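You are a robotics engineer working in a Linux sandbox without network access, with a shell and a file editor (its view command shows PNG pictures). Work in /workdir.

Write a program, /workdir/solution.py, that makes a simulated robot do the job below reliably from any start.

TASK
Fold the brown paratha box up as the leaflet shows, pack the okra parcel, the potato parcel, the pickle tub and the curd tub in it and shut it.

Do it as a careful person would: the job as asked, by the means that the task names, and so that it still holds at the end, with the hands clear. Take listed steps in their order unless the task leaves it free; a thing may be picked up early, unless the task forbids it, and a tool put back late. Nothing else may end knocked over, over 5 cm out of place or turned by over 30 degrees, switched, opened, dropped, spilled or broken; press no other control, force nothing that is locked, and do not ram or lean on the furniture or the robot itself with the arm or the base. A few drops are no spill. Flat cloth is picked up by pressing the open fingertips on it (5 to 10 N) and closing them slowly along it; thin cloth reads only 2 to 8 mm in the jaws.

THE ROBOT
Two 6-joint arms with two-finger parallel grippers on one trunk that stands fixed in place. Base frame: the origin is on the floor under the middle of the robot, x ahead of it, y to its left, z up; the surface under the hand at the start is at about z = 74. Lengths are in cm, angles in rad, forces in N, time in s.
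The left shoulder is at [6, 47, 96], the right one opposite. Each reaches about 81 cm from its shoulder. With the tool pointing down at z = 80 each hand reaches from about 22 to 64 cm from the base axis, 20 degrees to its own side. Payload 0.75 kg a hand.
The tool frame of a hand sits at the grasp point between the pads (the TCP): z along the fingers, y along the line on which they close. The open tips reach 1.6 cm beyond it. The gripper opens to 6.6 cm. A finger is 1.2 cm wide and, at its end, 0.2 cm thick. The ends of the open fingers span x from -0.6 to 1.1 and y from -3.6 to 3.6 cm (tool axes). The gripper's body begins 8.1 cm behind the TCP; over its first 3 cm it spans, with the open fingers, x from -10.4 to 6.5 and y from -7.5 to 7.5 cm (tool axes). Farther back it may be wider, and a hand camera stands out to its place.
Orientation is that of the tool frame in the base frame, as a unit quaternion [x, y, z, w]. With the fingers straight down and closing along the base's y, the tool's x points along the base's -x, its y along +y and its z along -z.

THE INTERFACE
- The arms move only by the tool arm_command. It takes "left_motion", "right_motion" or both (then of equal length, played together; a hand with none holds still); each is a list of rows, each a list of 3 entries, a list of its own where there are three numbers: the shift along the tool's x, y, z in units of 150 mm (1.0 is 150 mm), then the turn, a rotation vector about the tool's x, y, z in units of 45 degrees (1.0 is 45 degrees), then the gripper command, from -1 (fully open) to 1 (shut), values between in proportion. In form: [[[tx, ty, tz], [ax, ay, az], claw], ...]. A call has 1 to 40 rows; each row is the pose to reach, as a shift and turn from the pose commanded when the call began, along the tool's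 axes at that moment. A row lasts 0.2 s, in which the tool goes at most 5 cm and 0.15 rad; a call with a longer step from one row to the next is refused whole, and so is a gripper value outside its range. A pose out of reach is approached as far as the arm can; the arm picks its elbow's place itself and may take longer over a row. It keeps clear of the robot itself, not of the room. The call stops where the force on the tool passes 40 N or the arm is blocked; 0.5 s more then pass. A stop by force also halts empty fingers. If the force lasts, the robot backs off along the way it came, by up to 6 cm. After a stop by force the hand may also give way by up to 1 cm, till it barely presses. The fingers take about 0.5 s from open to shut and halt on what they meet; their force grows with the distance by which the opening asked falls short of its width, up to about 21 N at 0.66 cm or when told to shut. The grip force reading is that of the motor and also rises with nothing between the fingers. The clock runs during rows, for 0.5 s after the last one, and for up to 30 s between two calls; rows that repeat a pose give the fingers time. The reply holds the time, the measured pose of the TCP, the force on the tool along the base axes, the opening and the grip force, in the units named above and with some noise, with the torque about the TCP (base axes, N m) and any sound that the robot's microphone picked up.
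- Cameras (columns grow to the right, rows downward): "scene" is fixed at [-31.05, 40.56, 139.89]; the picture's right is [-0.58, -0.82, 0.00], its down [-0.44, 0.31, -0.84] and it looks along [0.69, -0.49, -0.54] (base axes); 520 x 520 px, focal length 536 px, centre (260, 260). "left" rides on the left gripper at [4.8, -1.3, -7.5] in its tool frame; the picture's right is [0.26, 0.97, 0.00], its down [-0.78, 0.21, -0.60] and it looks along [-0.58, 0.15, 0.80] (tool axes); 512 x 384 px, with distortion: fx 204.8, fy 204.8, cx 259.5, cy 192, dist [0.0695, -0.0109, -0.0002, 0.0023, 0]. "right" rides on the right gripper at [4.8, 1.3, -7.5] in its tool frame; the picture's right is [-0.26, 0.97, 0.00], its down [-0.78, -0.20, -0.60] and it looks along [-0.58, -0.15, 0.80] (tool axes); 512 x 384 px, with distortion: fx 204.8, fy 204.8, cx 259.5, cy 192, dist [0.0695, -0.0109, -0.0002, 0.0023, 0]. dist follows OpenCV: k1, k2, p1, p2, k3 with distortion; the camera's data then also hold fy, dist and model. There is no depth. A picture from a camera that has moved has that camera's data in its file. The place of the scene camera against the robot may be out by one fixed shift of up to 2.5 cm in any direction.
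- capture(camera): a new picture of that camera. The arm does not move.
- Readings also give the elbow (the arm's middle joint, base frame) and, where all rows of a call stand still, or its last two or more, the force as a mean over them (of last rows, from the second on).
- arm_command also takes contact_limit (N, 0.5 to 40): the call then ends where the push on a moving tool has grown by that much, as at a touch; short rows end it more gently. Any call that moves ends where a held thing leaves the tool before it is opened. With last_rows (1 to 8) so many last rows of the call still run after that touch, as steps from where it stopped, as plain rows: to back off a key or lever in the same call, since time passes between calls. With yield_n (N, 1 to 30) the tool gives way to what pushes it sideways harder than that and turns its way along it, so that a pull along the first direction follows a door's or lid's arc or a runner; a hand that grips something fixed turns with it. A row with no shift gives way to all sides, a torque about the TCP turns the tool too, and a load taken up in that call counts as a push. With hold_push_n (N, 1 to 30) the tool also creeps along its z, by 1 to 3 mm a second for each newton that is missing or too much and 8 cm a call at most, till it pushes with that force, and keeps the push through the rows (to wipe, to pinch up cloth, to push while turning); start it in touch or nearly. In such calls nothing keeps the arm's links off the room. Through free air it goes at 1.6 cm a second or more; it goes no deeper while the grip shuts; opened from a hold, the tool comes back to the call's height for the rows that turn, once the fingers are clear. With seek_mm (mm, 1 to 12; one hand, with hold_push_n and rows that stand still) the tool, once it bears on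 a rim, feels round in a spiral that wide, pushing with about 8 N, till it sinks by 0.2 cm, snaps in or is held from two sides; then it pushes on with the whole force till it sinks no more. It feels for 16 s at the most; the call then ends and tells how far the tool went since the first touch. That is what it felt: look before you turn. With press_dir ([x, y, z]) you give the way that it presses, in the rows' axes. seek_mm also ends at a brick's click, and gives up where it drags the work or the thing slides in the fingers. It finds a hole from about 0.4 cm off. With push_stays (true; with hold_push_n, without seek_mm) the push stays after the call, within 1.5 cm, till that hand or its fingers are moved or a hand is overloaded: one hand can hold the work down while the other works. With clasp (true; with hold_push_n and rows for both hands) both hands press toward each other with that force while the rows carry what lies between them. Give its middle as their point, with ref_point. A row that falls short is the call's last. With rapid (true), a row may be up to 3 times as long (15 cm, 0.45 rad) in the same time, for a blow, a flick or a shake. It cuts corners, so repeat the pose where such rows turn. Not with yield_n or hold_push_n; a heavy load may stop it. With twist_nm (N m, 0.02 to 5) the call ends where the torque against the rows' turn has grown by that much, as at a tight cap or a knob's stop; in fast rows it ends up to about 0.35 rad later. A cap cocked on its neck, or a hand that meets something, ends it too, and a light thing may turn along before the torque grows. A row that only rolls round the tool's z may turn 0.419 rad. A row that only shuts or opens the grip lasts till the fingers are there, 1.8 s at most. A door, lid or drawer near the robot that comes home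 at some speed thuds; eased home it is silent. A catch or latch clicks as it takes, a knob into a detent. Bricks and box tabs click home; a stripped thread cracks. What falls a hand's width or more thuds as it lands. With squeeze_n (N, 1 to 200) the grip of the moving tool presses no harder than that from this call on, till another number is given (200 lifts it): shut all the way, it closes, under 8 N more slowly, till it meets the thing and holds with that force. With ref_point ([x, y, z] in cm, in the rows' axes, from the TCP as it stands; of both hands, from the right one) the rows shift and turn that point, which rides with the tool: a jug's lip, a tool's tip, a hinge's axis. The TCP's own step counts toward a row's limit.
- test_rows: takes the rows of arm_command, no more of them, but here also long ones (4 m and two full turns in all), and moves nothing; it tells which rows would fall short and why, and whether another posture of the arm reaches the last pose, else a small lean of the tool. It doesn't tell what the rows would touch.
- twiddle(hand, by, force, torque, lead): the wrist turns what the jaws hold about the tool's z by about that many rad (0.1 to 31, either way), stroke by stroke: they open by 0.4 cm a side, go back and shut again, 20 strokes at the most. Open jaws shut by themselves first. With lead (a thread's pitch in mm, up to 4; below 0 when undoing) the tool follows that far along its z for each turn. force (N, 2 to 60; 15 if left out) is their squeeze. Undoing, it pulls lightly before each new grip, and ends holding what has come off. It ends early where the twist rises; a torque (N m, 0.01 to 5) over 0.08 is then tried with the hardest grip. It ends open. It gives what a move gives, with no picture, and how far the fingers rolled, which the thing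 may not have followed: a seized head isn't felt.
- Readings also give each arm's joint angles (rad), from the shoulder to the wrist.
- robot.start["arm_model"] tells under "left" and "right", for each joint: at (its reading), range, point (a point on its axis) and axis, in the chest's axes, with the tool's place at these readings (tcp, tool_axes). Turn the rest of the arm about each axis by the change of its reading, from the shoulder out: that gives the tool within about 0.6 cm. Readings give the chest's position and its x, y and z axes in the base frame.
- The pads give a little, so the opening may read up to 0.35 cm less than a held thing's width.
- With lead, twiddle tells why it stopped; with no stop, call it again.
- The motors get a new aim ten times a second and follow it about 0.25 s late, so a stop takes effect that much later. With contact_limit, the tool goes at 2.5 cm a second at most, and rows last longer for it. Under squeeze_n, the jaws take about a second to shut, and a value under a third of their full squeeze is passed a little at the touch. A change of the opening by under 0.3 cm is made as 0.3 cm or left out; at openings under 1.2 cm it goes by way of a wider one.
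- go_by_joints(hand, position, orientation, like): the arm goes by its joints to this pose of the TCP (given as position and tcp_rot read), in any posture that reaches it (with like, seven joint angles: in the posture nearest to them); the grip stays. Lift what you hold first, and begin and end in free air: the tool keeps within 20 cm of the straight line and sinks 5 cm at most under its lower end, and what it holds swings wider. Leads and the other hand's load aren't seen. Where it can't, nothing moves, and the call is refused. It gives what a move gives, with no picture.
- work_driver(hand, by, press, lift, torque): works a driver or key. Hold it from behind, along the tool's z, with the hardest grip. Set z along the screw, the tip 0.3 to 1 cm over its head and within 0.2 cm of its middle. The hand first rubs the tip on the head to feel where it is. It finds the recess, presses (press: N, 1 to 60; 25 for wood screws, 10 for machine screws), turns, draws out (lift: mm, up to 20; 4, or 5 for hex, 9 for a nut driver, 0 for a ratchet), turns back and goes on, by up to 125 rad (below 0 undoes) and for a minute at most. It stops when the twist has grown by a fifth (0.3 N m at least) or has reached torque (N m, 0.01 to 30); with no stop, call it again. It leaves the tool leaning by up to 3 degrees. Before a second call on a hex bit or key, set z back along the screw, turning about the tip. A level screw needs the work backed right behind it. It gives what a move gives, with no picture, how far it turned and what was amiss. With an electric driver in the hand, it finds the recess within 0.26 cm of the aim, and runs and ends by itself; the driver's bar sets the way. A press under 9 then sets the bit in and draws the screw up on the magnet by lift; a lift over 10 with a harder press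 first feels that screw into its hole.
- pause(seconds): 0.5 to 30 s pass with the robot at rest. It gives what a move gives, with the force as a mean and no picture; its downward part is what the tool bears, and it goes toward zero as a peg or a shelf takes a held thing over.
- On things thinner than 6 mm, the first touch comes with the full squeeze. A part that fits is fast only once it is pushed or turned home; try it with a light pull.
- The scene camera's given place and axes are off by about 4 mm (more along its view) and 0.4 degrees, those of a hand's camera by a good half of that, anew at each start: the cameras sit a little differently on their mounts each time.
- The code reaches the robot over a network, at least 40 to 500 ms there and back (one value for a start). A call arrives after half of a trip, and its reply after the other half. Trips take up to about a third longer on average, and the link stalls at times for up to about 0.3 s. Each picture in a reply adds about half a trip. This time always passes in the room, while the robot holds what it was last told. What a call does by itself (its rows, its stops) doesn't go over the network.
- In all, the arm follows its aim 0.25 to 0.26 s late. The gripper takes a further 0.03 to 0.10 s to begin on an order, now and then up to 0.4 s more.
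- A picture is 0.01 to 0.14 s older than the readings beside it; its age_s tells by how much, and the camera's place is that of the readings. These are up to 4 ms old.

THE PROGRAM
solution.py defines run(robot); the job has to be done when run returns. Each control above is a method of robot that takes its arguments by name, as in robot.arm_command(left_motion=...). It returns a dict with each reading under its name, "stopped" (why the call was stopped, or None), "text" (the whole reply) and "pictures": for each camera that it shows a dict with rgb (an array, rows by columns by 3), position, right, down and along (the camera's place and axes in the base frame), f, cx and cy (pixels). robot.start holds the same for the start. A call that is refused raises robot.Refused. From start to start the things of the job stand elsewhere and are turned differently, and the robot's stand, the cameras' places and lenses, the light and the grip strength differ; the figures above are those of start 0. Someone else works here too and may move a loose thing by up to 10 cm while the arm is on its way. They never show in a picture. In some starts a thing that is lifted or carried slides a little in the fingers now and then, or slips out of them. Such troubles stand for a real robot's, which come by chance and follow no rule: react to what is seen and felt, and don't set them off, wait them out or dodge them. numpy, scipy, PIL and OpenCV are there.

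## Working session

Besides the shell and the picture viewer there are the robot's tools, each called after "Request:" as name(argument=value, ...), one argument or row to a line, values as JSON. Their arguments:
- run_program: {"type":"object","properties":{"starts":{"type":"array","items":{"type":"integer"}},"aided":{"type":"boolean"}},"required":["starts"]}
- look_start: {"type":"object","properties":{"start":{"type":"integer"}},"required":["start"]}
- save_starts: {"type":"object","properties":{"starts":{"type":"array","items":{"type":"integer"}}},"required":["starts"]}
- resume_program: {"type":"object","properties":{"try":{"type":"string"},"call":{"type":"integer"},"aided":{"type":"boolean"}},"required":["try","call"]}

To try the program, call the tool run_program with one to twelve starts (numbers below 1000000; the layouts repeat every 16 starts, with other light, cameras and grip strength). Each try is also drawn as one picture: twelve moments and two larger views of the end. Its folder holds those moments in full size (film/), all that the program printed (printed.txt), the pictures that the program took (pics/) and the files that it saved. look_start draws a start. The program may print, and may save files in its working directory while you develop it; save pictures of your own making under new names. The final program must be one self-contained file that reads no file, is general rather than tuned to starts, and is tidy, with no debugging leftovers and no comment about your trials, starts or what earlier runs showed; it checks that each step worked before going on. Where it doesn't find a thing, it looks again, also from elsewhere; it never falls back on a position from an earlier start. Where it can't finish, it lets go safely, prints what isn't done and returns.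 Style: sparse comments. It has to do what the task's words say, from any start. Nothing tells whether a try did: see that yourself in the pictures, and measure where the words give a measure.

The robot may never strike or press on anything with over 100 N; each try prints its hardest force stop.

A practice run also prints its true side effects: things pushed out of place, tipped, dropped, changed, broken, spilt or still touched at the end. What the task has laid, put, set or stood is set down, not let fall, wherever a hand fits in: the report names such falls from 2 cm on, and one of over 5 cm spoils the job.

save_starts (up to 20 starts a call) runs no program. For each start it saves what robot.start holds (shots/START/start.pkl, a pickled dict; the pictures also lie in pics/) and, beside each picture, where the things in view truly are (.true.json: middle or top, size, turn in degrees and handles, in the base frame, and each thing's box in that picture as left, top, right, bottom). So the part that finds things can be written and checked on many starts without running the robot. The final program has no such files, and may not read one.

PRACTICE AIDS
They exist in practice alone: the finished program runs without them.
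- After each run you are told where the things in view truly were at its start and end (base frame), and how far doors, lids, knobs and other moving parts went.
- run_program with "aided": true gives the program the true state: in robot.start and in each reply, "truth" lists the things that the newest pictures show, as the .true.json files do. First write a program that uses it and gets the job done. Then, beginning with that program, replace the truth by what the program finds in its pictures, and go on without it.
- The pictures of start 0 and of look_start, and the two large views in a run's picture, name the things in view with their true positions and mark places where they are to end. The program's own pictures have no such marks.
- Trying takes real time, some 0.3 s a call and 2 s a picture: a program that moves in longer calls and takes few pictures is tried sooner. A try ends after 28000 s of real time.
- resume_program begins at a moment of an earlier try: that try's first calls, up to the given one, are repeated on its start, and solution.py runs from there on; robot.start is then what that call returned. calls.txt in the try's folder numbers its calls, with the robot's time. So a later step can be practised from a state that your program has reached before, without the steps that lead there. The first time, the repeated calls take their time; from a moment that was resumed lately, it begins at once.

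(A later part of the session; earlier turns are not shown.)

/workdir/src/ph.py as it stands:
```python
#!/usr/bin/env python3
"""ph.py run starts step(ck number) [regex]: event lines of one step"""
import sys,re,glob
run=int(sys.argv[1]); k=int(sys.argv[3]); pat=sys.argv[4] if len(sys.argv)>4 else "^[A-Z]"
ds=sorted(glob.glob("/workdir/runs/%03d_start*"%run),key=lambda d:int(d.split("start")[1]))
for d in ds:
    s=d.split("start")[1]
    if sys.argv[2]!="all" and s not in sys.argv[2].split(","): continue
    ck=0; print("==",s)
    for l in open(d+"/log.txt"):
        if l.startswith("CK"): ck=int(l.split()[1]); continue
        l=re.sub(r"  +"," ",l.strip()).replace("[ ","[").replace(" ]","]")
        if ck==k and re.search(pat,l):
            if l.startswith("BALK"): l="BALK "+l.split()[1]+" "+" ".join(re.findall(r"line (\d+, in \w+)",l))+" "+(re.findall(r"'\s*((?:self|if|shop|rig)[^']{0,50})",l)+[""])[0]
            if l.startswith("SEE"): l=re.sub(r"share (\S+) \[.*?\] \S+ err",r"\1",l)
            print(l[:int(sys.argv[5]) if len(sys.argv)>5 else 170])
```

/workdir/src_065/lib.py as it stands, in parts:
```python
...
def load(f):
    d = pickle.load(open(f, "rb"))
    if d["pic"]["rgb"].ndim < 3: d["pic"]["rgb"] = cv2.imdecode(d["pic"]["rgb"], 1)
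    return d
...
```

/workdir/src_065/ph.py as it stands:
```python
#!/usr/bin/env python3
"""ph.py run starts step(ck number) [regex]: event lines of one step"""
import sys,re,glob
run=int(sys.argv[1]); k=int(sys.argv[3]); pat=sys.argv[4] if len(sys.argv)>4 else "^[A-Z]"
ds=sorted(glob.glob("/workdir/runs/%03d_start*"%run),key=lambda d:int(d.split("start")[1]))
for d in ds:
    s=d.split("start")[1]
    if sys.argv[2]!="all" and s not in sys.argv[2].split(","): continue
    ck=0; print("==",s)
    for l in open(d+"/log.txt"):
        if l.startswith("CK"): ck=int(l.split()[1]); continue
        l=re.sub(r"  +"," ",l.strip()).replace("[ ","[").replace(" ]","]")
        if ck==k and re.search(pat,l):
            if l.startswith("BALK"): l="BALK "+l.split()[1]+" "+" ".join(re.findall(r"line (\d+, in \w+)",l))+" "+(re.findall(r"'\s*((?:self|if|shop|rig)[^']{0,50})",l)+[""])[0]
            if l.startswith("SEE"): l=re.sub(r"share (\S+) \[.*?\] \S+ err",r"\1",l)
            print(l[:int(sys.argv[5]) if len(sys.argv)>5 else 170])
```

```bash
cd /workdir/src; ./ph.py 65 10,13,7,0,11 5 '^[A-Z]' 130
```

```text
== 0
PLAN 365 roll the front wall over and latch it here (-33, 12) slack -2.8 room 3.4 -> [36. -15.5 -28.08] (0, 0, 1)
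SEE 367 r 0.77 [0.38 -0.1] 0.6 ls=90/73
SEE 379 r 1.00 [0.32 -0.17] 0.4 fw=22/12 ls=88/86 lfe=68/63
SEE 386 l 0.95 [0.59 0.32] 1.3 fw=15/12
BALK 402 1271, in do 1250, in follow self.follow([self.rolling(k, angle) for angle in angle
PLAN 406 roll the front wall over and latch it here (-25, 12) slack 0.2 room 3.6
SEE 408 r 0.78 [0.86 0.26] 0.1 fw=48/48 ls=86/80 lfe=68/79 lbe=72/63 rs=74/80
SEE 416 l 0.89 [0.65 0.05] 1.7 fw=48/48 ls=86/80 lfe=68/79 lbe=72/63
SEE 457 r 0.96 [0.08 -0.2] 0.2 fw=90/90 lbe=72/63
== 7
PLAN 354 roll the front wall over and latch it here (-33, 12) slack -4.3 room 8.3 -> [35. -20. -28.08] (0, 0, 1)
SEE 356 r 1.00 [-0.28 -0.32] 0.3
SEE 367 r 0.99 [-0.29 -0.27] -0.6 fw=26/14 ls=81/79
SEE 374 l 0.95 [-0.17 0.04] -0.2 fw=16/14
BALK 392 1271, in do 1250, in follow self.follow([self.rolling(k, angle) for angle in angle
PLAN 396 roll the front wall over and latch it here (-25, 12) slack -0.1 room 2.8 -> [35. -20. -28.08] (0, 0, 1)
SEE 399 r 0.95 [-0.28 -0.37] -0.2 fw=49/49 lfe=65/76
SEE 407 r 0.96 [-0.04 -0.27] -0.9 ls=82/78 lfe=65/77
SEE 414 l 0.94 [-0.01 0.04] 0.5 fw=48/47 lfe=65/77
BALK 432 1271, in do 1250, in follow self.follow([self.rolling(k, angle) for angle in angle
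PLAN 436 roll the front wall over and latch it here (-25, 12) slack -0.2 room 3.1 -> [35. -20. -28.08] (0, 0, 1)
SEE 439 r 0.96 [-0.25 -0.43] 0.1 fw=49/50 lfe=65/78
SEE 453 r 0.97 [-0.08 -0.38] -1.1 ls=82/78 lfe=65/77
SEE 459 l 0.91 [-0.04 0.04] 0.1 fw=48/48 lfe=65/77
BALK 477 1271, in do 1250, in follow self.follow([self.rolling(k, angle) for angle in angle
PLAN 481 roll the front wall over and latch it here (-25, 12) slack 0.0 room 3.3
SEE 483 r 0.97 [-0.15 -0.22] -0.9 fw=48/50 lfe=65/78
SEE 490 l 0.92 [-0.12 0.03] -0.1 fw=50/50 lfe=65/78
SEE 536 r 0.94 [-0.16 -0.35] -0.6 fw=48/51 iw=83/78 lfe=65/80
FAIL 536 roll Trouble('could not roll the front wall over and latch it')
BALK 536 1781, in roll 1005, in carry_out self.shop.carry_out(Roll(self.shop))
== 10
PLAN 332 roll the front wall over and latch it here (-15, 12) slack -3.0 room 5.8 -> [37. -18.5 -24.07] (0, 0, 1)
SEE 334 r 0.87 [0.5 -0.05] 0.8 ls=71/65 rs=85/78
SEE 343 r 1.00 [0.02 0.5] 0.4 fw=23/15 ls=78/83 rs=84/78
SEE 349 l 0.87 [0.13 0.57] 0.0 fw=19/15 rs=84/78
BALK 362 1271, in do 1250, in follow self.follow([self.rolling(k, angle) for angle in angle
PLAN 366 roll the front wall over and latch it here (-25, 12) slack 1.0 room 5.3
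SEE 368 r 0.76 [0.58 0.2] -0.6 fw=48/41 rs=84/78
SEE 373 l 0.82 [0.73 0.62] 0.8 fw=44/41
BALK 391 1271, in do 1250, in follow self.follow([self.rolling(k, angle) for angle in angle
PLAN 395 roll the front wall over and latch it here (-25, 12) slack 0.7 room 5.6
SEE 397 r 0.95 [0.45 0.22] -0.2 fw=48/46 lfe=69/76 lbe=73/64 rfe=72/78
SEE 404 l 0.86 [0.65 0.58] -0.0 fw=49/46 lfe=69/76 lbe=73/64 rfe=72/78
BALK 422 1271, in do 1250, in follow self.follow([self.rolling(k, angle) for angle in angle
PLAN 426 roll the front wall over and latch it here (-25, 12) slack 1.0 room 5.0
SEE 428 r 0.83 [0.44 -0.28] -0.6 fw=48/47 lfe=69/80 lbe=73/64 rfe=72/82
SEE 434 l 0.87 [0.72 0.45] 0.0 fw=50/47 lfe=69/80 lbe=73/64 rfe=72/82
SEE 476 r 0.68 [0.89 -0.16] -1.1 fw=48/52 ls=79/86 lfe=69/85 lbe=73/64 rs=83/90 rfe=72/88
SEE 478 r 0.88 [0.49 0.14] 0.1 fw=48/52 ls=81/86 lfe=69/85 lbe=72/64 rfe=72/88
SEE 480 r 0.80 [0.69 0.11] -0.5 lfe=69/85 lbe=71/64 rfe=72/88
FAIL 480 roll Trouble('could not roll the front wall over and latch it')
BALK 480 1781, in roll 1005, in carry_out self.shop.carry_out(Roll(self.shop))
== 11
PLAN 346 roll the front wall over and latch it here (-15, 12) slack -2.3 room 8.0 -> [37. -17. -28.08] (0, 0, 1)
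SEE 348 r 0.99 [0.04 -0.28] 1.1
SEE 357 r 0.98 [-0.04 -0.31] -0.1 fw=24/16 ls=82/82
SEE 362 l 0.94 [0.18 0.12] 0.7 fw=17/16
BALK 379 1271, in do 1250, in follow self.follow([self.rolling(k, angle) for angle in angle
PLAN 383 roll the front wall over and latch it here (-25, 12) slack 0.2 room 4.5
SEE 385 r 0.85 [0.58 0.18] -0.7 fw=48/49 lfe=69/78 lbe=73/64 rs=71/78
SEE 391 l 0.87 [0.33 -0.08] 1.0 fw=49/49 lfe=69/78 lbe=73/64 rs=73/78
BALK 408 1271, in do 1250, in follow self.follow([self.rolling(k, angle) for angle in angle
PLAN 412 roll the front wall over and latch it here (-25, 12) slack 0.2 room 4.7
SEE 414 r 0.86 [0.66 0.43] -0.9 fw=48/50 lfe=69/80 lbe=73/64 rs=74/82 rfe=73/81
SEE 419 l 0.83 [0.23 -0.12] 0.9 fw=48/50 lfe=69/80 lbe=73/64 rs=74/82 rfe=73/81
SEE 461 r 0.93 [-0.05 -0.2] 0.6 fw=90/90 lbe=73/64
== 13
PLAN 419 roll the front wall over and latch it here (-15, 12) slack -2.4 room 7.2 -> [37. -18.5 -28.08] (0, 0, 1)
SEE 421 r 0.89 [0.8 0.13] 1.3 ls=79/73 rs=89/78
SEE 431 r 0.99 [0.22 0.72] 1.5 fw=25/13 ls=79/83 rs=86/78
SEE 437 l 0.89 [0.48 0.81] 1.2 fw=15/13 rs=85/78
SEE 484 r 0.75 [0.87 0.38] 0.0 fw=48/51 ls=79/85 lfe=68/84 rfe=76/87
PLAN 484 roll the front wall over and latch it here (-25, 12) slack 1.1 room 5.3
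SEE 490 l 0.94 [0.6 0.55] 0.6 fw=50/51 lfe=68/84 rfe=76/86
BALK 497 1267, in do 1250, in follow self.follow([k.pose(1, *self.under(angle), np.interp(a
PLAN 501 roll the front wall over and latch it here (-25, 12) slack 1.1 room 5.2
SEE 504 r 0.97 [0.43 0.39] 0.6 fw=50/49 iw=85/74 lfe=68/81 lbe=75/69 rfe=76/84
SEE 509 l 0.86 [0.43 0.68] 0.3 fw=50/49 iw=84/74 lfe=68/81 lbe=75/69 rfe=76/84
SEE 554 r 0.73 [0.72 0.16] -0.1 fw=48/8 wt=28/38 iw=84/129 ls=80/62 lfe=68/79 rfe=76/86
PLAN 554 roll the front wall over and latch it here (-25, 22) slack -1.1 room 5.4 -> [36. -17. -32.09] (0, 0, 1)
SEE 556 r 0.67 [0.71 -0.55] 3.9 fw=49/8 wt=29/38 iw=85/129 ls=79/62 lfe=68/79 rfe=76/86
SEE 558 r 0.86 [0.7 -0.1] 0.3 fw=49/8 wt=29/38 iw=85/129 ls=76/62 lfe=68/79 rfe=76/86
SEE 560 r 0.83 [0.69 -0.42] 2.7 fw=50/8 wt=29/38 iw=86/129 ls=75/62 lfe=67/79 rs=85/90 rfe=76/86
SEE 571 r 0.95 [0.86 0.22] -0.4 fw=50/13 ls=84/80 rfe=76/83
SEE 577 l 0.94 [0.7 0.62] 1.0 fw=13/13 rfe=76/83
FAIL 621 roll Trouble('time is up')
BALK 621 1901, in _ if shop.rig.reading["time"] > SPY.until: SPY.until =
```

```bash
cd /workdir/src; ./lg.py 65 10 428 476 fw,wt,iw,ls,rs,lfe,rfe; ./lg.py 65 13 437 484 fw,wt,iw,ls,rs,lfe,rfe | tail -36
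```

```text
SEE 428 r share 0.83 [ 36.34 -18.78] -25 err [ 0.44 -0.28] -0.6 fw=48/47 lfe=69/80 lbe=73/64 rfe=72/82
429 r4 2.2,-7.4,2.9 e0.3,0.4,0.4 F-0,2,2 g2.98/0  | 35.9,-18.5 -24 fw=47 lfe=80 ls=82 rfe=82 rs=84
430 r1 2.0,-8.0,2.5 e0.1,-0.2,-0.0 F1,0,2 g2.98/0  | 35.9,-18.5 -24 fw=47 lfe=80 ls=82 rfe=82 rs=84
431 r2 1.9,-8.1,1.6 e-0.1,-0.3,-0.1 F-1,-2,10 g2.98/0  | 35.9,-18.5 -24 fw=47 lfe=80 ls=82 rfe=82 rs=84
432 r2 1.9,-8.1,1.6 e-0.0,-0.3,-0.2 F2,-1,28 g2.98/0  | 35.9,-18.5 -24 fw=47 lfe=80 ls=82 rfe=82 rs=84
433 l10 -4.5,22.9,21.1 e-0.3,-0.0,0.1 F-6,2,-1 g6.46/0  | 35.9,-18.5 -24 fw=47 iw=89 lfe=80 ls=82 rs=84
SEE 434 l share 0.87 [ 36.62 -18.05] -24 err [0.72 0.45] 0.0 fw=50/47 lfe=69/80 lbe=73/64 rfe=72/82
435 l7 -1.0,16.6,11.8 e-0.1,0.1,-0.1 F1,0,3 g6.46/0  | 35.9,-18.5 -24 fw=47 iw=89 lfe=80 ls=82 rfe=82 rs=84 wt=2
436 l4 -1.0,12.5,6.2 e-0.1,-0.0,0.0 F-4,2,2 g6.46/0  | 35.9,-18.5 -24 fw=47 iw=89 lfe=80 ls=82 rfe=82 rs=84 wt=2
437 l4 -1.0,11.7,6.8 e-0.1,0.2,-0.2 F-5,2,2 g6.5/0  | 35.9,-18.5 -24 fw=49 iw=89 lfe=80 ls=81 rfe=82 rs=83 wt=2
438 l3 -0.9,11.1,7.3 e-0.1,0.3,-0.2 F2,-1,1 g6.5/0  | 35.9,-18.5 -24 fw=58 iw=89 lfe=82 ls=80 rfe=84 rs=82 wt=2
439 l3 -0.8,10.7,7.7 e0.1,0.5,-0.2 F-0,1,1 g6.5/0  | 35.9,-18.5 -24 fw=65 iw=89 lfe=84 ls=79 rfe=85 rs=82 wt=2
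440 l1 -0.7,10.4,7.9 e0.1,0.5,-0.2 F0,-0,1 g6.5/0  | 35.9,-18.5 -24 fw=70 iw=89 lfe=85 ls=79 rfe=86 rs=82 wt=2
441 l1 -0.7,10.3,8.0 e0.2,0.6,-0.2 F-2,1,2 g6.5/0  | 35.9,-18.5 -24 fw=72 iw=89 lfe=85 ls=79 rfe=86 rs=82 wt=2
442 l1 -0.6,9.9,8.0 e0.3,0.6,-0.1 F-4,3,4 g6.46/0  | 35.9,-18.5 -24 fw=76 iw=88 lfe=86 ls=78 rfe=87 rs=82 wt=1
443 l1 -0.6,9.8,8.1 e0.3,0.5,-0.0 F-6,4,4 g6.46/0  | 35.9,-18.5 -24 fw=78 iw=86 lfe=87 ls=78 rfe=87 rs=82 wt=1
444 l3 -0.6,9.9,7.8 e0.3,0.2,0.1 F0,1,3 g5.5/0  | 35.9,-18.5 -24 fw=80 iw=84 lfe=87 ls=79 rfe=88 rs=82
445 l2 -0.8,10.4,6.5 e0.1,0.7,-0.6 F-4,3,1 g4.45/0  | 35.9,-18.5 -24 fw=72 iw=89 lfe=85 ls=78 rfe=86 rs=82 wt=2
446 l1 -0.8,10.1,6.3 e0.1,0.6,-0.5 F-5,2,3 g4.48/1  | 35.9,-18.5 -24 fw=75 iw=90 lfe=90 ls=78 rfe=87 rs=82 wt=2
447 l1 -0.8,9.9,6.2 e0.1,0.5,-0.3 F-5,3,4 g4.48/1  | 35.9,-18.5 -24 fw=77 iw=91 lfe=93 ls=79 rfe=87 rs=82 wt=2
448 l1 -0.8,9.7,6.1 e0.1,0.3,-0.1 F-4,2,6 g4.51/2  | 35.9,-18.5 -24 fw=79 iw=91 lfe=95 ls=79 rfe=88 rs=82 wt=2
449 l1 -0.8,9.5,6.0 e0.0,0.1,0.1 F-4,1,7 g4.51/2  | 35.9,-18.5 -24 fw=81 iw=92 lfe=98 ls=80 rfe=88 rs=82 wt=2
450 l2 -0.9,9.4,5.4 e-0.0,-0.1,0.2 F-2,1,6 g4.51/3  | 35.9,-18.5 -24 fw=82 iw=100 lfe=88 ls=84 rfe=88 rs=84 wt=3
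451 l2 -0.9,9.3,5.0 e-0.0,-0.4,0.4 F-1,0,6 g4.29/3  | 35.9,-18.5 -24 fw=83 iw=106 lfe=89 ls=86 rfe=89 rs=86 wt=3
452 l3 -1.3,9.9,3.4 e-0.4,-0.1,-0.5 F-3,-0,2 g3.58/0  | 35.9,-18.5 -24 fw=89 iw=136 lfe=90 ls=90 rfe=90 rs=90 wt=5
453 l3 -1.3,9.8,3.0 e-0.4,-0.1,-0.4 F-6,3,4 g2.85/1  | 35.9,-18.5 -24 fw=90 iw=142 lfe=90 ls=90 rfe=90 rs=90 wt=11
454 l3 -1.3,9.4,3.1 e-0.4,-0.6,0.0 F-3,0,4 g1.95/3  | 35.9,-18.4 -24 fw=91 iw=140 lfe=90 ls=90 rfe=90 rs=90 wt=18
455 l3 -1.4,9.7,3.0 e-0.5,-1.1,0.0 F-1,-3,3 g0.9/5  | 35.9,-18.4 -24 fw=90 iw=130 lfe=90 ls=90 rfe=90 rs=90 wt=43
456 l1 -1.4,9.7,3.0 e-0.7,-1.4,-0.0 F3,-5,3 g0.61/13  | 35.8,-18.3 -24 fw=90 iw=127 lfe=90 ls=90 rfe=90 rs=90 wt=53
457 l3 -1.4,9.7,3.0 e-0.7,-0.6,0.2 F-10,6,5 g0.58/6  | 35.8,-18.3 -24 fw=90 iw=126 lfe=90 ls=90 rfe=90 rs=90 wt=54
458 r11 8.0,8.7,7.4 e0.1,-0.6,-0.4 F-5,-8,1 g0.0/25  | 36.4,-18.0 -24 fw=90 iw=125 lfe=90 ls=90 rfe=90 rs=90 wt=54
459 r1 7.9,9.6,7.8 e-0.1,0.3,0.0 F-5,-6,1 g0.0/26  | 36.4,-18.0 -24 fw=90 iw=125 lfe=90 ls=90 rfe=90 rs=90 wt=54
460 r1 8.0,9.2,7.3 e-0.0,-0.0,-0.4 F5,6,-1 g0.0/26  | 36.4,-18.0 -24 fw=90 iw=125 lfe=90 ls=90 rfe=90 rs=90 wt=54
461 r1 7.9,9.2,7.6 e-0.1,-0.0,-0.1 F7,9,-2 g0.0/26  | 36.4,-18.0 -24 fw=90 iw=125 lfe=90 ls=90 rfe=90 rs=90 wt=54
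462 r2 7.9,9.0,6.7 e-0.1,-0.2,-0.1 F-5,-5,0 g0.0/26  | 36.4,-18.0 -24 fw=90 iw=125 lfe=90 ls=90 rfe=90 rs=90 wt=54
463 r2 7.9,8.8,5.7 e-0.1,-0.5,-1.1 F2,2,1 g0.0/26  | 36.4,-18.0 -24 fw=90 iw=125 lfe=90 ls=90 rfe=90 rs=90 wt=54
464 r2 7.7,8.4,4.4 e-0.3,-0.9,-2.4 F-1,0,3 g0.0/26  | 36.4,-18.1 -24 fw=90 iw=125 lfe=90 ls=90 rfe=90 rs=90 wt=54
465 r2 7.5,8.3,4.3 e-0.5,-1.0,-2.6 F3,4,10 g0.0/26  | 36.4,-18.0 -24 fw=90 iw=125 lfe=90 ls=90 rfe=90 rs=90 wt=54
466 r2 7.5,8.3,4.2 e-0.5,-1.0,-2.6 F3,3,18 g0.0/26  | 36.4,-18.0 -24 fw=90 iw=125 lfe=90 ls=90 rfe=90 rs=90 wt=54
467 r2 7.5,8.3,4.2 e-0.5,-1.0,-2.6 F-3,-4,23 g0.0/25  | 36.4,-18.0 -24 fw=90 iw=125 lfe=90 ls=90 rfe=90 rs=90 wt=54
468 r2 7.5,8.3,4.2 e-0.5,-1.0,-2.6 F-3,-5,29 g0.0/26  | 36.4,-18.0 -24 fw=90 iw=125 lfe=90 ls=90 rfe=90 rs=90 wt=54
469 r2 7.5,8.2,4.2 e-0.5,-1.0,-2.6 F-5,-5,34 g0.0/26  | 36.4,-18.0 -24 fw=90 iw=125 lfe=90 ls=90 rfe=90 rs=90 wt=54
470 r2 7.5,8.2,4.2 e-0.5,-1.0,-2.6 F-3,-2,35 g0.0/26  | 36.4,-18.0 -24 fw=90 iw=125 lfe=90 ls=90 rfe=90 rs=90 wt=54
471 r3 8.0,9.1,10.6 e0.0,-0.1,0.3 F2,1,-4 g0.0/26  | 36.4,-18.0 -24 fw=90 iw=125 lfe=90 ls=90 rfe=90 rs=90 wt=54
472 l3 -1.3,9.3,2.9 e-0.1,0.1,0.1 F-5,4,1 g6.53/0  | 36.7,-17.5 -24 fw=85 iw=101 lfe=89 ls=89 rfe=89 rs=90 wt=32
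473 l3 -1.4,9.8,11.5 e-0.3,0.8,-1.3 F9,-6,-2 g6.5/0  | 36.8,-17.0 -24 fw=52 iw=85 lfe=85 ls=86 rfe=88 rs=90 wt=28
474 l15 -29.1,47.6,28.0 e-0.5,0.1,-0.0 F3,0,0 g6.5/0  | 36.8,-17.0 -24 fw=52 iw=85 lfe=85 ls=86 rfe=88 rs=90 wt=28
475 r8 1.8,-8.6,17.2 e0.1,0.2,0.7 F2,4,-1 g6.53/0  | 36.8,-17.0 -24 iw=85 lfe=85 ls=86 rfe=88 rs=90
SEE 476 r share 0.68 [ 37.69 -17.16] -25 err [ 0.89 -0.16] -1.1 fw=48/52 ls=79/86 lfe=69/85 lbe=73/64 rs=83/90 rfe=72/88
450 l3 -1.0,10.5,7.7 e0.5,0.7,0.3 F1,1,2 g5.57/0  | 36.6,-18.9 -28 fw=81 iw=74 lfe=89 ls=75 rfe=88 rs=79
451 l2 -1.3,10.1,7.0 e0.3,0.5,0.1 F-4,3,6 g4.51/0  | 36.6,-18.9 -28 fw=87 iw=78 lfe=98 ls=76 rfe=90 rs=79
452 l1 -1.3,9.8,6.8 e0.3,0.3,0.3 F-5,3,5 g4.53/1  | 36.6,-18.9 -28 fw=88 iw=79 lfe=100 ls=77 rfe=92 rs=80
453 l1 -1.3,9.9,6.8 e0.3,0.2,0.5 F-2,1,5 g4.53/1  | 36.6,-18.9 -28 fw=88 iw=80 lfe=101 ls=77 rfe=93 rs=80
454 l1 -1.3,9.9,6.7 e0.2,0.0,0.8 F-2,2,5 g4.54/2  | 36.6,-18.9 -28 fw=89 iw=81 lfe=102 ls=78 rfe=93 rs=80
455 l1 -1.3,9.6,6.5 e0.2,-0.3,0.9 F-4,1,7 g4.54/2  | 36.6,-18.9 -28 fw=91 iw=82 lfe=105 ls=79 rfe=96 rs=80
456 l2 -1.4,9.6,6.0 e0.2,-0.4,1.0 F0,-1,7 g4.32/2  | 36.6,-18.9 -28 fw=91 iw=91 lfe=104 ls=83 rfe=93 rs=82 wt=3
457 l2 -1.3,9.5,5.8 e0.2,-0.6,1.4 F-2,0,11 g4.16/5  | 36.6,-18.9 -28 fw=91 iw=94 lfe=104 ls=84 rfe=92 rs=82 wt=3
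458 l3 -1.8,10.1,3.9 e-0.2,-0.3,0.2 F-4,2,5 g3.6/1  | 36.6,-18.9 -28 fw=90 iw=125 lfe=90 ls=86 rfe=90 rs=86 wt=10
459 l3 -1.8,9.8,3.6 e-0.3,-0.5,0.4 F1,-1,1 g2.74/2 STOP3:held | 36.6,-18.9 -28 fw=90 iw=125 lfe=90 ls=87 rfe=90 rs=87 wt=20
460 l1 -1.9,9.9,3.2 e-0.4,-0.5,0.1 F4,-3,2 g2.7/1  | 36.6,-18.9 -28 fw=90 iw=129 lfe=90 ls=87 rfe=90 rs=87 wt=20
461 l3 -1.9,10.2,3.1 e-0.7,-0.4,0.2 F-4,2,-0 g1.71/3 STOP3:held | 36.5,-18.8 -27 fw=90 iw=128 lfe=90 ls=88 rfe=90 rs=88 wt=35
462 l1 -1.9,10.2,3.1 e-0.6,-0.4,0.2 F-7,3,2 g1.71/2  | 36.5,-18.8 -27 fw=90 iw=128 lfe=90 ls=88 rfe=90 rs=88 wt=35
463 l3 -1.8,10.4,3.0 e-0.6,-0.5,0.2 F-6,5,3 g0.91/4  | 36.5,-18.8 -27 fw=90 iw=127 lfe=90 ls=88 rfe=90 rs=88 wt=47
464 l1 -1.9,10.6,3.0 e-0.6,-0.6,0.2 F-7,4,1 g0.61/12  | 36.5,-18.8 -27 fw=90 iw=126 lfe=90 ls=88 rfe=90 rs=88 wt=53
465 l3 -1.9,10.4,3.4 e-0.2,-0.1,0.6 F-10,7,1 g0.62/4  | 36.7,-18.8 -28 1 fw=90 iw=125 lfe=90 ls=88 rfe=90 rs=88 wt=54
466 r11 8.0,11.4,10.4 e0.6,0.9,2.7 F0,-0,1 g0.0/26  | 36.6,-19.2 -28 1 fw=90 iw=125 lfe=90 ls=88 rfe=90 rs=88 wt=54
467 r1 7.6,11.1,8.3 e0.2,0.5,0.6 F-1,-1,1 g0.0/26  | 36.6,-19.2 -28 1 fw=90 iw=125 lfe=90 ls=88 rfe=90 rs=88 wt=54
468 r1 7.2,10.4,7.7 e-0.2,-0.1,-0.1 F-0,1,2 g0.0/26  | 36.6,-19.2 -28 1 fw=90 iw=125 lfe=90 ls=88 rfe=90 rs=88 wt=54
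469 r1 7.3,10.5,7.6 e-0.1,-0.0,-0.1 F-1,0,-1 g0.0/26  | 36.6,-19.2 -28 1 fw=90 iw=125 lfe=90 ls=88 rfe=90 rs=88 wt=54
470 r2 7.7,10.9,6.8 e0.1,0.1,0.0 F0,0,4 g0.0/25  | 36.3,-19.3 -28 3 fw=90 iw=125 lfe=90 ls=88 rfe=90 rs=88 wt=55
471 r2 7.7,10.8,6.7 e-0.0,0.1,-0.2 F0,1,16 g0.0/26  | 36.3,-19.2 -28 2 fw=90 iw=125 lfe=90 ls=88 rfe=90 rs=88 wt=55
472 r2 7.3,11.0,6.4 e-0.2,0.1,-0.4 F1,3,23 g0.0/26  | 36.2,-19.2 -29 fw=90 iw=125 lfe=90 ls=88 rfe=90 rs=88 wt=54
473 r2 7.3,11.0,6.4 e-0.2,0.1,-0.4 F-0,-1,28 g0.0/26  | 36.2,-19.2 -29 fw=90 iw=125 lfe=90 ls=88 rfe=90 rs=88 wt=54
474 r2 7.3,10.9,6.4 e-0.2,0.1,-0.4 F4,6,37 g0.0/26  | 36.2,-19.2 -29 fw=90 iw=125 lfe=90 ls=88 rfe=90 rs=88 wt=54
475 r2 7.2,11.1,6.6 e-0.4,0.2,-0.2 F1,4,0 g0.0/0 STOP2:force | 36.2,-19.2 -29 1 fw=90 iw=125 lfe=90 ls=88 rfe=90 rs=88 wt=55
476 r3 7.1,11.0,6.4 e-0.5,0.1,-0.4 F-2,2,37 g0.0/0  | 36.1,-19.2 -29 fw=90 iw=125 lfe=90 ls=88 rfe=90 rs=88 wt=55
477 r2 7.1,11.0,6.4 e-0.6,0.2,-0.4 F4,8,4 g0.0/0 STOP2:force | 36.1,-19.2 -29 fw=90 iw=125 lfe=90 ls=88 rfe=90 rs=88 wt=55
478 r3 6.9,10.9,6.4 e-0.7,0.0,-0.4 F-4,-1,40 g0.0/0  | 36.1,-19.2 -29 fw=90 iw=125 lfe=90 ls=88 rfe=90 rs=88 wt=55
479 r3 7.9,10.6,9.8 e0.3,-0.4,-0.6 F2,2,-3 g0.0/0  | 36.1,-19.3 -29 fw=90 iw=125 lfe=90 ls=88 rfe=90 rs=88 wt=55
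480 l3 -1.9,9.9,3.2 e-0.5,-0.7,0.4 F3,-2,0 g6.5/0  | 36.3,-18.8 -29 fw=86 iw=99 lfe=89 ls=88 rfe=89 rs=88 wt=32
481 l3 -2.1,10.6,12.5 e-0.6,-0.1,-0.2 F8,-4,-2 g6.48/0  | 36.4,-18.5 -29 fw=51 iw=83 lfe=84 ls=85 rfe=87 rs=88 wt=28
482 l14 -33.3,46.0,28.2 e-0.3,-0.3,0.2 F4,1,1 g6.48/0  | 36.4,-18.5 -29 fw=51 iw=83 lfe=84 ls=85 rfe=87 rs=88 wt=28
483 r8 2.2,-7.1,16.7 e0.1,-0.1,0.1 F3,4,-0 g6.54/0  | 36.4,-18.5 -29 fw=51 iw=83 lfe=84 ls=85 rfe=87 rs=88
SEE 484 r share 0.75 [ 37.27 -18.12] -29 err [0.87 0.38] 0.0 fw=48/51 ls=79/85 lfe=68/84 rfe=76/87
PLAN 484 roll the front wall over and latch it here (-25, 12) slack 1.1 room 5.3
```

```bash
cd /workdir/src; for a in "11 366 379" "11 400 408" "7 424 432" "10 352 362" "0 392 402"; do echo "== $a"; ./lg.py 65 $a fw,wt,iw,ls,rs,lfe,rfe | grep -v ^SEE | cut -c1-150 | sed -E 's/\| [0-9.,-]+ [-0-9]+//' ; done
```

```text
== 11 366 379
366 l6 -1.8,12.9,4.3 e-0.4,0.3,-1.0 F1,-0,-3 g6.59/0   fw=20 iw=78 lfe=68 ls=82 rfe=73 rs=70 wt=1
367 l7 -1.6,11.7,6.0 e-0.2,0.8,-1.2 F0,1,-3 g6.59/0   fw=42 iw=78 lfe=72 ls=75 rfe=73 rs=70 wt=1
368 l5 -1.4,10.6,7.1 e-0.0,1.1,-1.2 F6,-0,-3 g6.59/0   fw=62 iw=78 lfe=79 ls=72 rfe=78 rs=70 wt=1
369 l2 -1.4,10.1,7.5 e-0.1,1.1,-1.3 F-0,0,-2 g6.59/0   fw=71 iw=77 lfe=83 ls=72 rfe=82 rs=70 wt=1
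370 l1 -1.4,9.6,7.8 e-0.0,1.1,-1.3 F-1,2,-4 g6.59/0   fw=78 iw=73 lfe=86 ls=72 rfe=89 rs=70
371 l1 -1.3,9.4,8.2 e0.1,1.0,-1.0 F-3,3,-2 g6.59/0   fw=83 iw=68 lfe=92 ls=72 rfe=94 rs=70
372 l1 -1.2,9.3,8.3 e0.1,1.0,-0.7 F-3,3,-0 g6.59/0   fw=85 iw=68 lfe=94 ls=72 rfe=95 rs=70
373 l3 -1.2,9.2,8.3 e0.2,0.5,-0.2 F-1,2,4 g5.48/0   fw=90 iw=65 lfe=101 ls=73 rfe=102 rs=71
374 l2 -1.1,9.3,7.8 e0.2,0.4,0.2 F-5,3,8 g4.43/0   fw=88 iw=66 lfe=97 ls=74 rfe=99 rs=72
375 l1 -1.1,9.2,7.8 e0.2,0.3,0.4 F-7,3,10 g4.4/0   fw=88 iw=68 lfe=97 ls=74 rfe=99 rs=72
376 l1 -1.2,9.2,7.2 e0.1,0.2,0.2 F-3,1,6 g4.56/2   fw=87 iw=74 lfe=98 ls=76 rfe=100 rs=74 wt=1
377 l1 -1.2,9.1,7.1 e0.1,-0.0,0.3 F-2,2,7 g4.59/3   fw=89 iw=75 lfe=100 ls=76 rfe=103 rs=75 wt=1
378 l1 -1.2,9.0,7.0 e0.1,-0.2,0.6 F-3,1,9 g4.62/3   fw=89 iw=76 lfe=102 ls=76 rfe=104 rs=75 wt=1
379 l2 -1.2,8.8,6.8 e0.1,-0.5,1.0 F-2,-2,10 g4.54/4   fw=92 iw=78 lfe=106 ls=78 rfe=109 rs=77 wt=1
BALK 379 [' File "solution.py", line 1271, in do', ' self.follow([self.rolling(k, angle) for angle in angles], (k.out,), push=-3 * UP)', ' ~~~~~~~~~~~
== 11 400 408
400 l1 -1.0,9.1,8.5 e0.2,0.5,-0.3 F-3,3,1 g6.56/0   fw=87 iw=69 lfe=95 ls=75 rfe=94 rs=76
401 l3 -0.8,9.3,8.3 e0.4,0.4,0.2 F-1,1,3 g5.56/0   fw=88 iw=67 lfe=94 ls=76 rfe=94 rs=76
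402 l2 -0.8,9.6,7.2 e0.3,0.6,-0.1 F-2,2,5 g4.56/2   fw=85 iw=75 lfe=91 ls=77 rfe=90 rs=78 wt=2
403 l1 -0.9,9.4,7.1 e0.3,0.6,0.0 F-3,2,7 g4.59/1   fw=86 iw=76 lfe=94 ls=78 rfe=93 rs=78 wt=2
404 l1 -0.9,9.1,6.9 e0.3,0.4,0.1 F-5,3,7 g4.62/3   fw=88 iw=78 lfe=97 ls=78 rfe=96 rs=78 wt=2
405 l1 -0.9,9.0,6.8 e0.3,0.3,0.3 F-3,1,7 g4.62/3   fw=89 iw=79 lfe=98 ls=79 rfe=98 rs=79 wt=2
406 l1 -0.9,8.9,6.7 e0.3,0.1,0.5 F-3,2,8 g4.67/4   fw=90 iw=80 lfe=100 ls=79 rfe=100 rs=79 wt=2
407 l2 -0.9,8.7,6.5 e0.3,-0.2,1.0 F-2,1,11 g4.59/5   fw=92 iw=82 lfe=103 ls=80 rfe=102 rs=80 wt=2
408 l2 -0.9,8.9,6.0 e0.3,-0.3,1.1 F-6,3,13 g4.27/2   fw=92 iw=89 lfe=101 ls=82 rfe=101 rs=82 wt=4
BALK 408 [' File "solution.py", line 1271, in do', ' self.follow([self.rolling(k, angle) for angle in angles], (k.out,), push=-3 * UP)', ' ~~~~~~~~~~~
== 7 424 432
424 l3 -1.0,9.5,7.7 e0.5,0.6,-0.1 F-6,3,2 g5.57/0   fw=84 iw=72 lfe=92 ls=74 rfe=88 rs=79
425 l2 -1.2,9.4,7.0 e0.3,0.7,-0.2 F-5,3,5 g4.47/1   fw=86 iw=75 lfe=96 ls=76 rfe=89 rs=79
426 l1 -1.1,9.2,6.9 e0.3,0.5,-0.1 F-4,3,5 g4.49/2   fw=87 iw=77 lfe=98 ls=76 rfe=91 rs=79
427 l1 -1.2,8.9,6.7 e0.3,0.2,0.0 F-4,3,6 g4.5/2   fw=89 iw=78 lfe=102 ls=77 rfe=94 rs=80
428 l1 -1.2,8.9,6.7 e0.3,0.1,0.3 F-4,1,6 g4.53/2   fw=89 iw=80 lfe=102 ls=77 rfe=94 rs=80
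429 l1 -1.2,8.8,6.6 e0.3,-0.1,0.5 F-3,1,8 g4.54/2   fw=90 iw=81 lfe=103 ls=78 rfe=95 rs=80
430 l2 -1.1,8.6,6.4 e0.3,-0.4,1.0 F-6,3,10 g4.54/2   fw=92 iw=81 lfe=107 ls=79 rfe=98 rs=81 wt=2
431 l2 -1.2,8.7,5.8 e0.3,-0.6,1.0 F0,-0,10 g4.31/3   fw=91 iw=92 lfe=105 ls=83 rfe=97 rs=83 wt=3
432 l3 -1.2,8.6,5.8 e0.3,-0.9,1.7 F-7,3,16 g4.09/10   fw=91 iw=94 lfe=105 ls=84 rfe=97 rs=83 wt=3
BALK 432 [' File "solution.py", line 1271, in do', ' self.follow([self.rolling(k, angle) for angle in angles], (k.out,), push=-3 * UP)', ' ~~~~~~~~~~~
== 10 352 362
352 l6 -1.7,13.2,4.5 e-0.2,0.3,-0.8 F0,1,-3 g6.59/0   fw=19 iw=88 lfe=70 ls=83 rfe=74 rs=78 wt=1
353 l7 -1.5,12.0,6.1 e-0.0,0.7,-1.1 F0,1,-3 g6.59/0   fw=41 iw=88 lfe=73 ls=77 rfe=74 rs=78 wt=1
354 l4 -1.3,10.7,7.2 e0.1,0.8,-1.1 F5,-1,-2 g6.59/0   fw=61 iw=88 lfe=80 ls=74 rfe=82 rs=78 wt=1
355 l2 -1.4,10.4,7.5 e0.1,1.0,-1.3 F4,-0,-5 g6.59/0   fw=66 iw=88 lfe=82 ls=74 rfe=83 rs=78 wt=1
356 l1 -1.4,10.0,7.8 e0.1,0.9,-1.2 F0,1,-4 g6.59/0   fw=72 iw=84 lfe=85 ls=74 rfe=85 rs=78
357 l1 -1.3,9.7,8.2 e0.1,0.8,-0.9 F-1,2,-4 g6.59/0   fw=77 iw=82 lfe=90 ls=74 rfe=86 rs=78
358 l1 -1.3,9.4,8.4 e0.2,0.5,-0.6 F-2,2,-0 g6.59/0   fw=80 iw=80 lfe=94 ls=74 rfe=87 rs=78
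359 l3 -1.2,9.5,8.4 e0.2,0.1,0.1 F1,1,6 g5.47/0   fw=82 iw=78 lfe=94 ls=74 rfe=88 rs=78
360 l2 -1.2,10.0,7.9 e0.3,0.4,0.3 F-7,6,13 g4.42/0   fw=77 iw=78 lfe=86 ls=74 rfe=86 rs=78
361 l1 -1.2,9.6,7.9 e0.3,0.1,0.7 F-7,5,10 g4.42/0   fw=80 iw=78 lfe=91 ls=74 rfe=87 rs=78
362 l1 -1.2,9.6,7.9 e0.3,0.0,0.9 F-7,5,12 g4.42/0   fw=80 iw=78 lfe=90 ls=74 rfe=87 rs=78
BALK 362 [' File "solution.py", line 1271, in do', ' self.follow([self.rolling(k, angle) for angle in angles], (k.out,), push=-3 * UP)', ' ~~~~~~~~~~~
== 0 392 402
392 l2 -1.0,10.3,7.5 e0.1,1.1,-1.2 F1,1,-2 g6.59/0   fw=72 iw=80 lfe=84 ls=73 rfe=84 rs=75 wt=1
393 l1 -1.1,10.0,7.7 e0.1,1.1,-1.3 F0,1,-3 g6.59/0   fw=76 iw=77 lfe=85 ls=74 rfe=86 rs=75
394 l1 -1.1,9.7,8.0 e0.1,1.0,-1.2 F-2,3,-3 g6.59/0   fw=82 iw=74 lfe=90 ls=75 rfe=89 rs=75
395 l1 -1.1,9.6,8.0 e0.1,0.9,-1.1 F-2,2,-3 g6.59/0   fw=83 iw=73 lfe=91 ls=75 rfe=90 rs=75
396 l3 -0.9,9.6,8.0 e0.3,0.6,-0.7 F3,-0,-2 g5.58/1   fw=87 iw=71 lfe=93 ls=77 rfe=94 rs=76
397 l2 -0.9,9.9,7.4 e0.3,0.7,-0.6 F-4,2,4 g4.54/1   fw=84 iw=74 lfe=89 ls=78 rfe=90 rs=77
398 l1 -0.9,9.7,7.3 e0.2,0.6,-0.4 F-5,3,5 g4.54/1   fw=85 iw=76 lfe=90 ls=78 rfe=92 rs=77
399 l1 -0.9,9.5,7.2 e0.3,0.4,-0.2 F-5,4,5 g4.56/1   fw=86 iw=77 lfe=92 ls=78 rfe=94 rs=77
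400 l1 -0.9,9.5,7.1 e0.2,0.2,-0.0 F-4,2,6 g4.58/2   fw=86 iw=78 lfe=93 ls=78 rfe=94 rs=78
401 l1 -0.9,9.4,7.0 e0.2,0.0,0.2 F-5,2,7 g4.59/2   fw=87 iw=79 lfe=94 ls=79 rfe=95 rs=78
402 l2 -0.9,9.0,6.7 e0.3,-0.4,0.6 F-3,1,10 g4.48/3   fw=90 iw=82 lfe=99 ls=80 rfe=101 rs=79
BALK 402 [' File "solution.py", line 1271, in do', ' self.follow([self.rolling(k, angle) for angle in angles], (k.out,), push=-3 * UP)', ' ~~~~~~~~~~~
```

```bash
cd /workdir/src; for s in 0 2 3 4 5 6 7 8 10 11 13; do echo "== $s"; awk '/^CK/{ck=$2} /MOVED/{ if ($0 ~ /MOVED [a-z ]*(leaflet|tray)/) {n=split($0,a,"MOVED"); for(i=2;i<=n;i++) if (a[i] ~ /leaflet|tray/) print ck, $1, a[i]} }' ../runs/065_start$s/log.txt | sed -E 's/  +/ /g' | awk 'NR<=5 || NR%6==0' | head -8 | tr '\n' ';'; echo; done; python3 - <<'EOF'
import json,glob
for i in range(16):
    T=json.load(open(glob.glob(f"/workdir/shots/{i}/pics/*scene.true.json")[0]))
    T=T if isinstance(T,list) else T.get("things",T)
    print(i,[(t["name"][:12],[round(v) for v in t["centre"][:2]],round(t.get("yaw",0))) for t in T if "centre" in t and any(k in t["name"] for k in ("leaflet","tray")) or t["name"]=="brown paratha box"])
EOF
```

```text
== 0
2 206 leaflet [65.7, -27.2, 87.3] y-83 t0;
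== 2
5 354 order tray [38.7, 5.0, 74.6] y96 t0;5 393 order tray [38.8, 5.2, 74.6] y95 t0;6 601 order tray [39.0, 7.4, 74.6] y89 t0;
== 3
2 296 leaflet [66.4, -32.8, 87.3] y-86 t0;2 299 leaflet [66.6, -32.8, 87.3] y-85 t0;2 301 leaflet [65.0, -28.2, 87.3] y-82 t0;2 302 leaflet [64.3, -26.8, 87.3] y-80 t0;2 303 leaflet [63.7, -26.6, 87.3] y-80 t0;3 322 leaflet [63.6, -26.8, 87.3] y-79 t0;3 385 leaflet [63.0, -28.0, 87.3] y-75 t0;4 444 leaflet [62.4, -29.2, 87.3] y-73 t0;
== 4
7 670 order tray [59.4, 13.6, 74.6] y152 t0;9 817 order tray [55.7, 14.0, 74.6] y158 t0;9 819 order tray [55.0, 14.3, 74.6] y158 t0;9 860 order tray [54.8, 14.4, 74.6] y158 t0;9 862 order tray [54.4, 14.7, 74.6] y158 t0;
== 5

== 6
2 267 leaflet [65.2, -18.5, 87.3] y-100 t0;2 269 leaflet [65.4, -18.5, 87.3] y-101 t0;2 321 leaflet [67.3, -18.2, 87.3] y-97 t0;3 329 leaflet [67.5, -18.2, 87.3] y-96 t0;6 633 leaflet [72.8, -17.8, 87.3] y-109 t0;
== 7

== 8
2 224 order tray [51.3, 18.6, 74.6] y146 t0;
== 10
9 899 order tray [45.9, 12.1, 74.6] y-104 t0;9 901 order tray [45.8, 11.9, 74.6] y-103 t0;9 902 order tray [45.3, 11.0, 74.6] y-101 t0;
== 11

== 13
2 252 order tray [40.0, 17.9, 74.6] y-8 t0;6 819 leaflet [71.4, -27.2, 87.3] y-87 t0;
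0 [('brown parath', [30, -19], 143), ('order tray', [46, 20], -123)]
1 [('brown parath', [32, -30], -174), ('order tray', [40, 8], 134), ('leaflet', [65, -33], -88)]
2 [('brown parath', [35, -37], -177), ('order tray', [39, 4], 100)]
3 [('brown parath', [36, -30], -166), ('order tray', [38, 7], 25)]
4 [('brown parath', [44, -26], 175), ('order tray', [58, 12], 149)]
5 [('brown parath', [50, -27], -171), ('order tray', [52, 9], 137)]
6 [('brown parath', [39, -13], 173), ('order tray', [46, 25], -137)]
7 [('brown parath', [34, -26], 155), ('order tray', [45, 10], 180)]
8 [('brown parath', [42, -12], 164), ('order tray', [52, 19], 147)]
9 [('brown parath', [27, -28], 167), ('order tray', [46, 9], 111), ('leaflet', [65, -32], -88)]
10 [('brown parath', [33, -28], 152), ('order tray', [46, 12], -101), ('leaflet', [65, -34], -104)]
11 [('brown parath', [42, -18], -179)]
12 [('brown parath', [28, -10], 164), ('order tray', [36, 23], 85)]
13 [('brown parath', [39, -16], -170), ('order tray', [40, 18], -8)]
14 [('brown parath', [33, -23], -172), ('order tray', [46, 14], -86)]
15 [('brown parath', [35, -20], -175), ('order tray', [44, 18], 97)]
```

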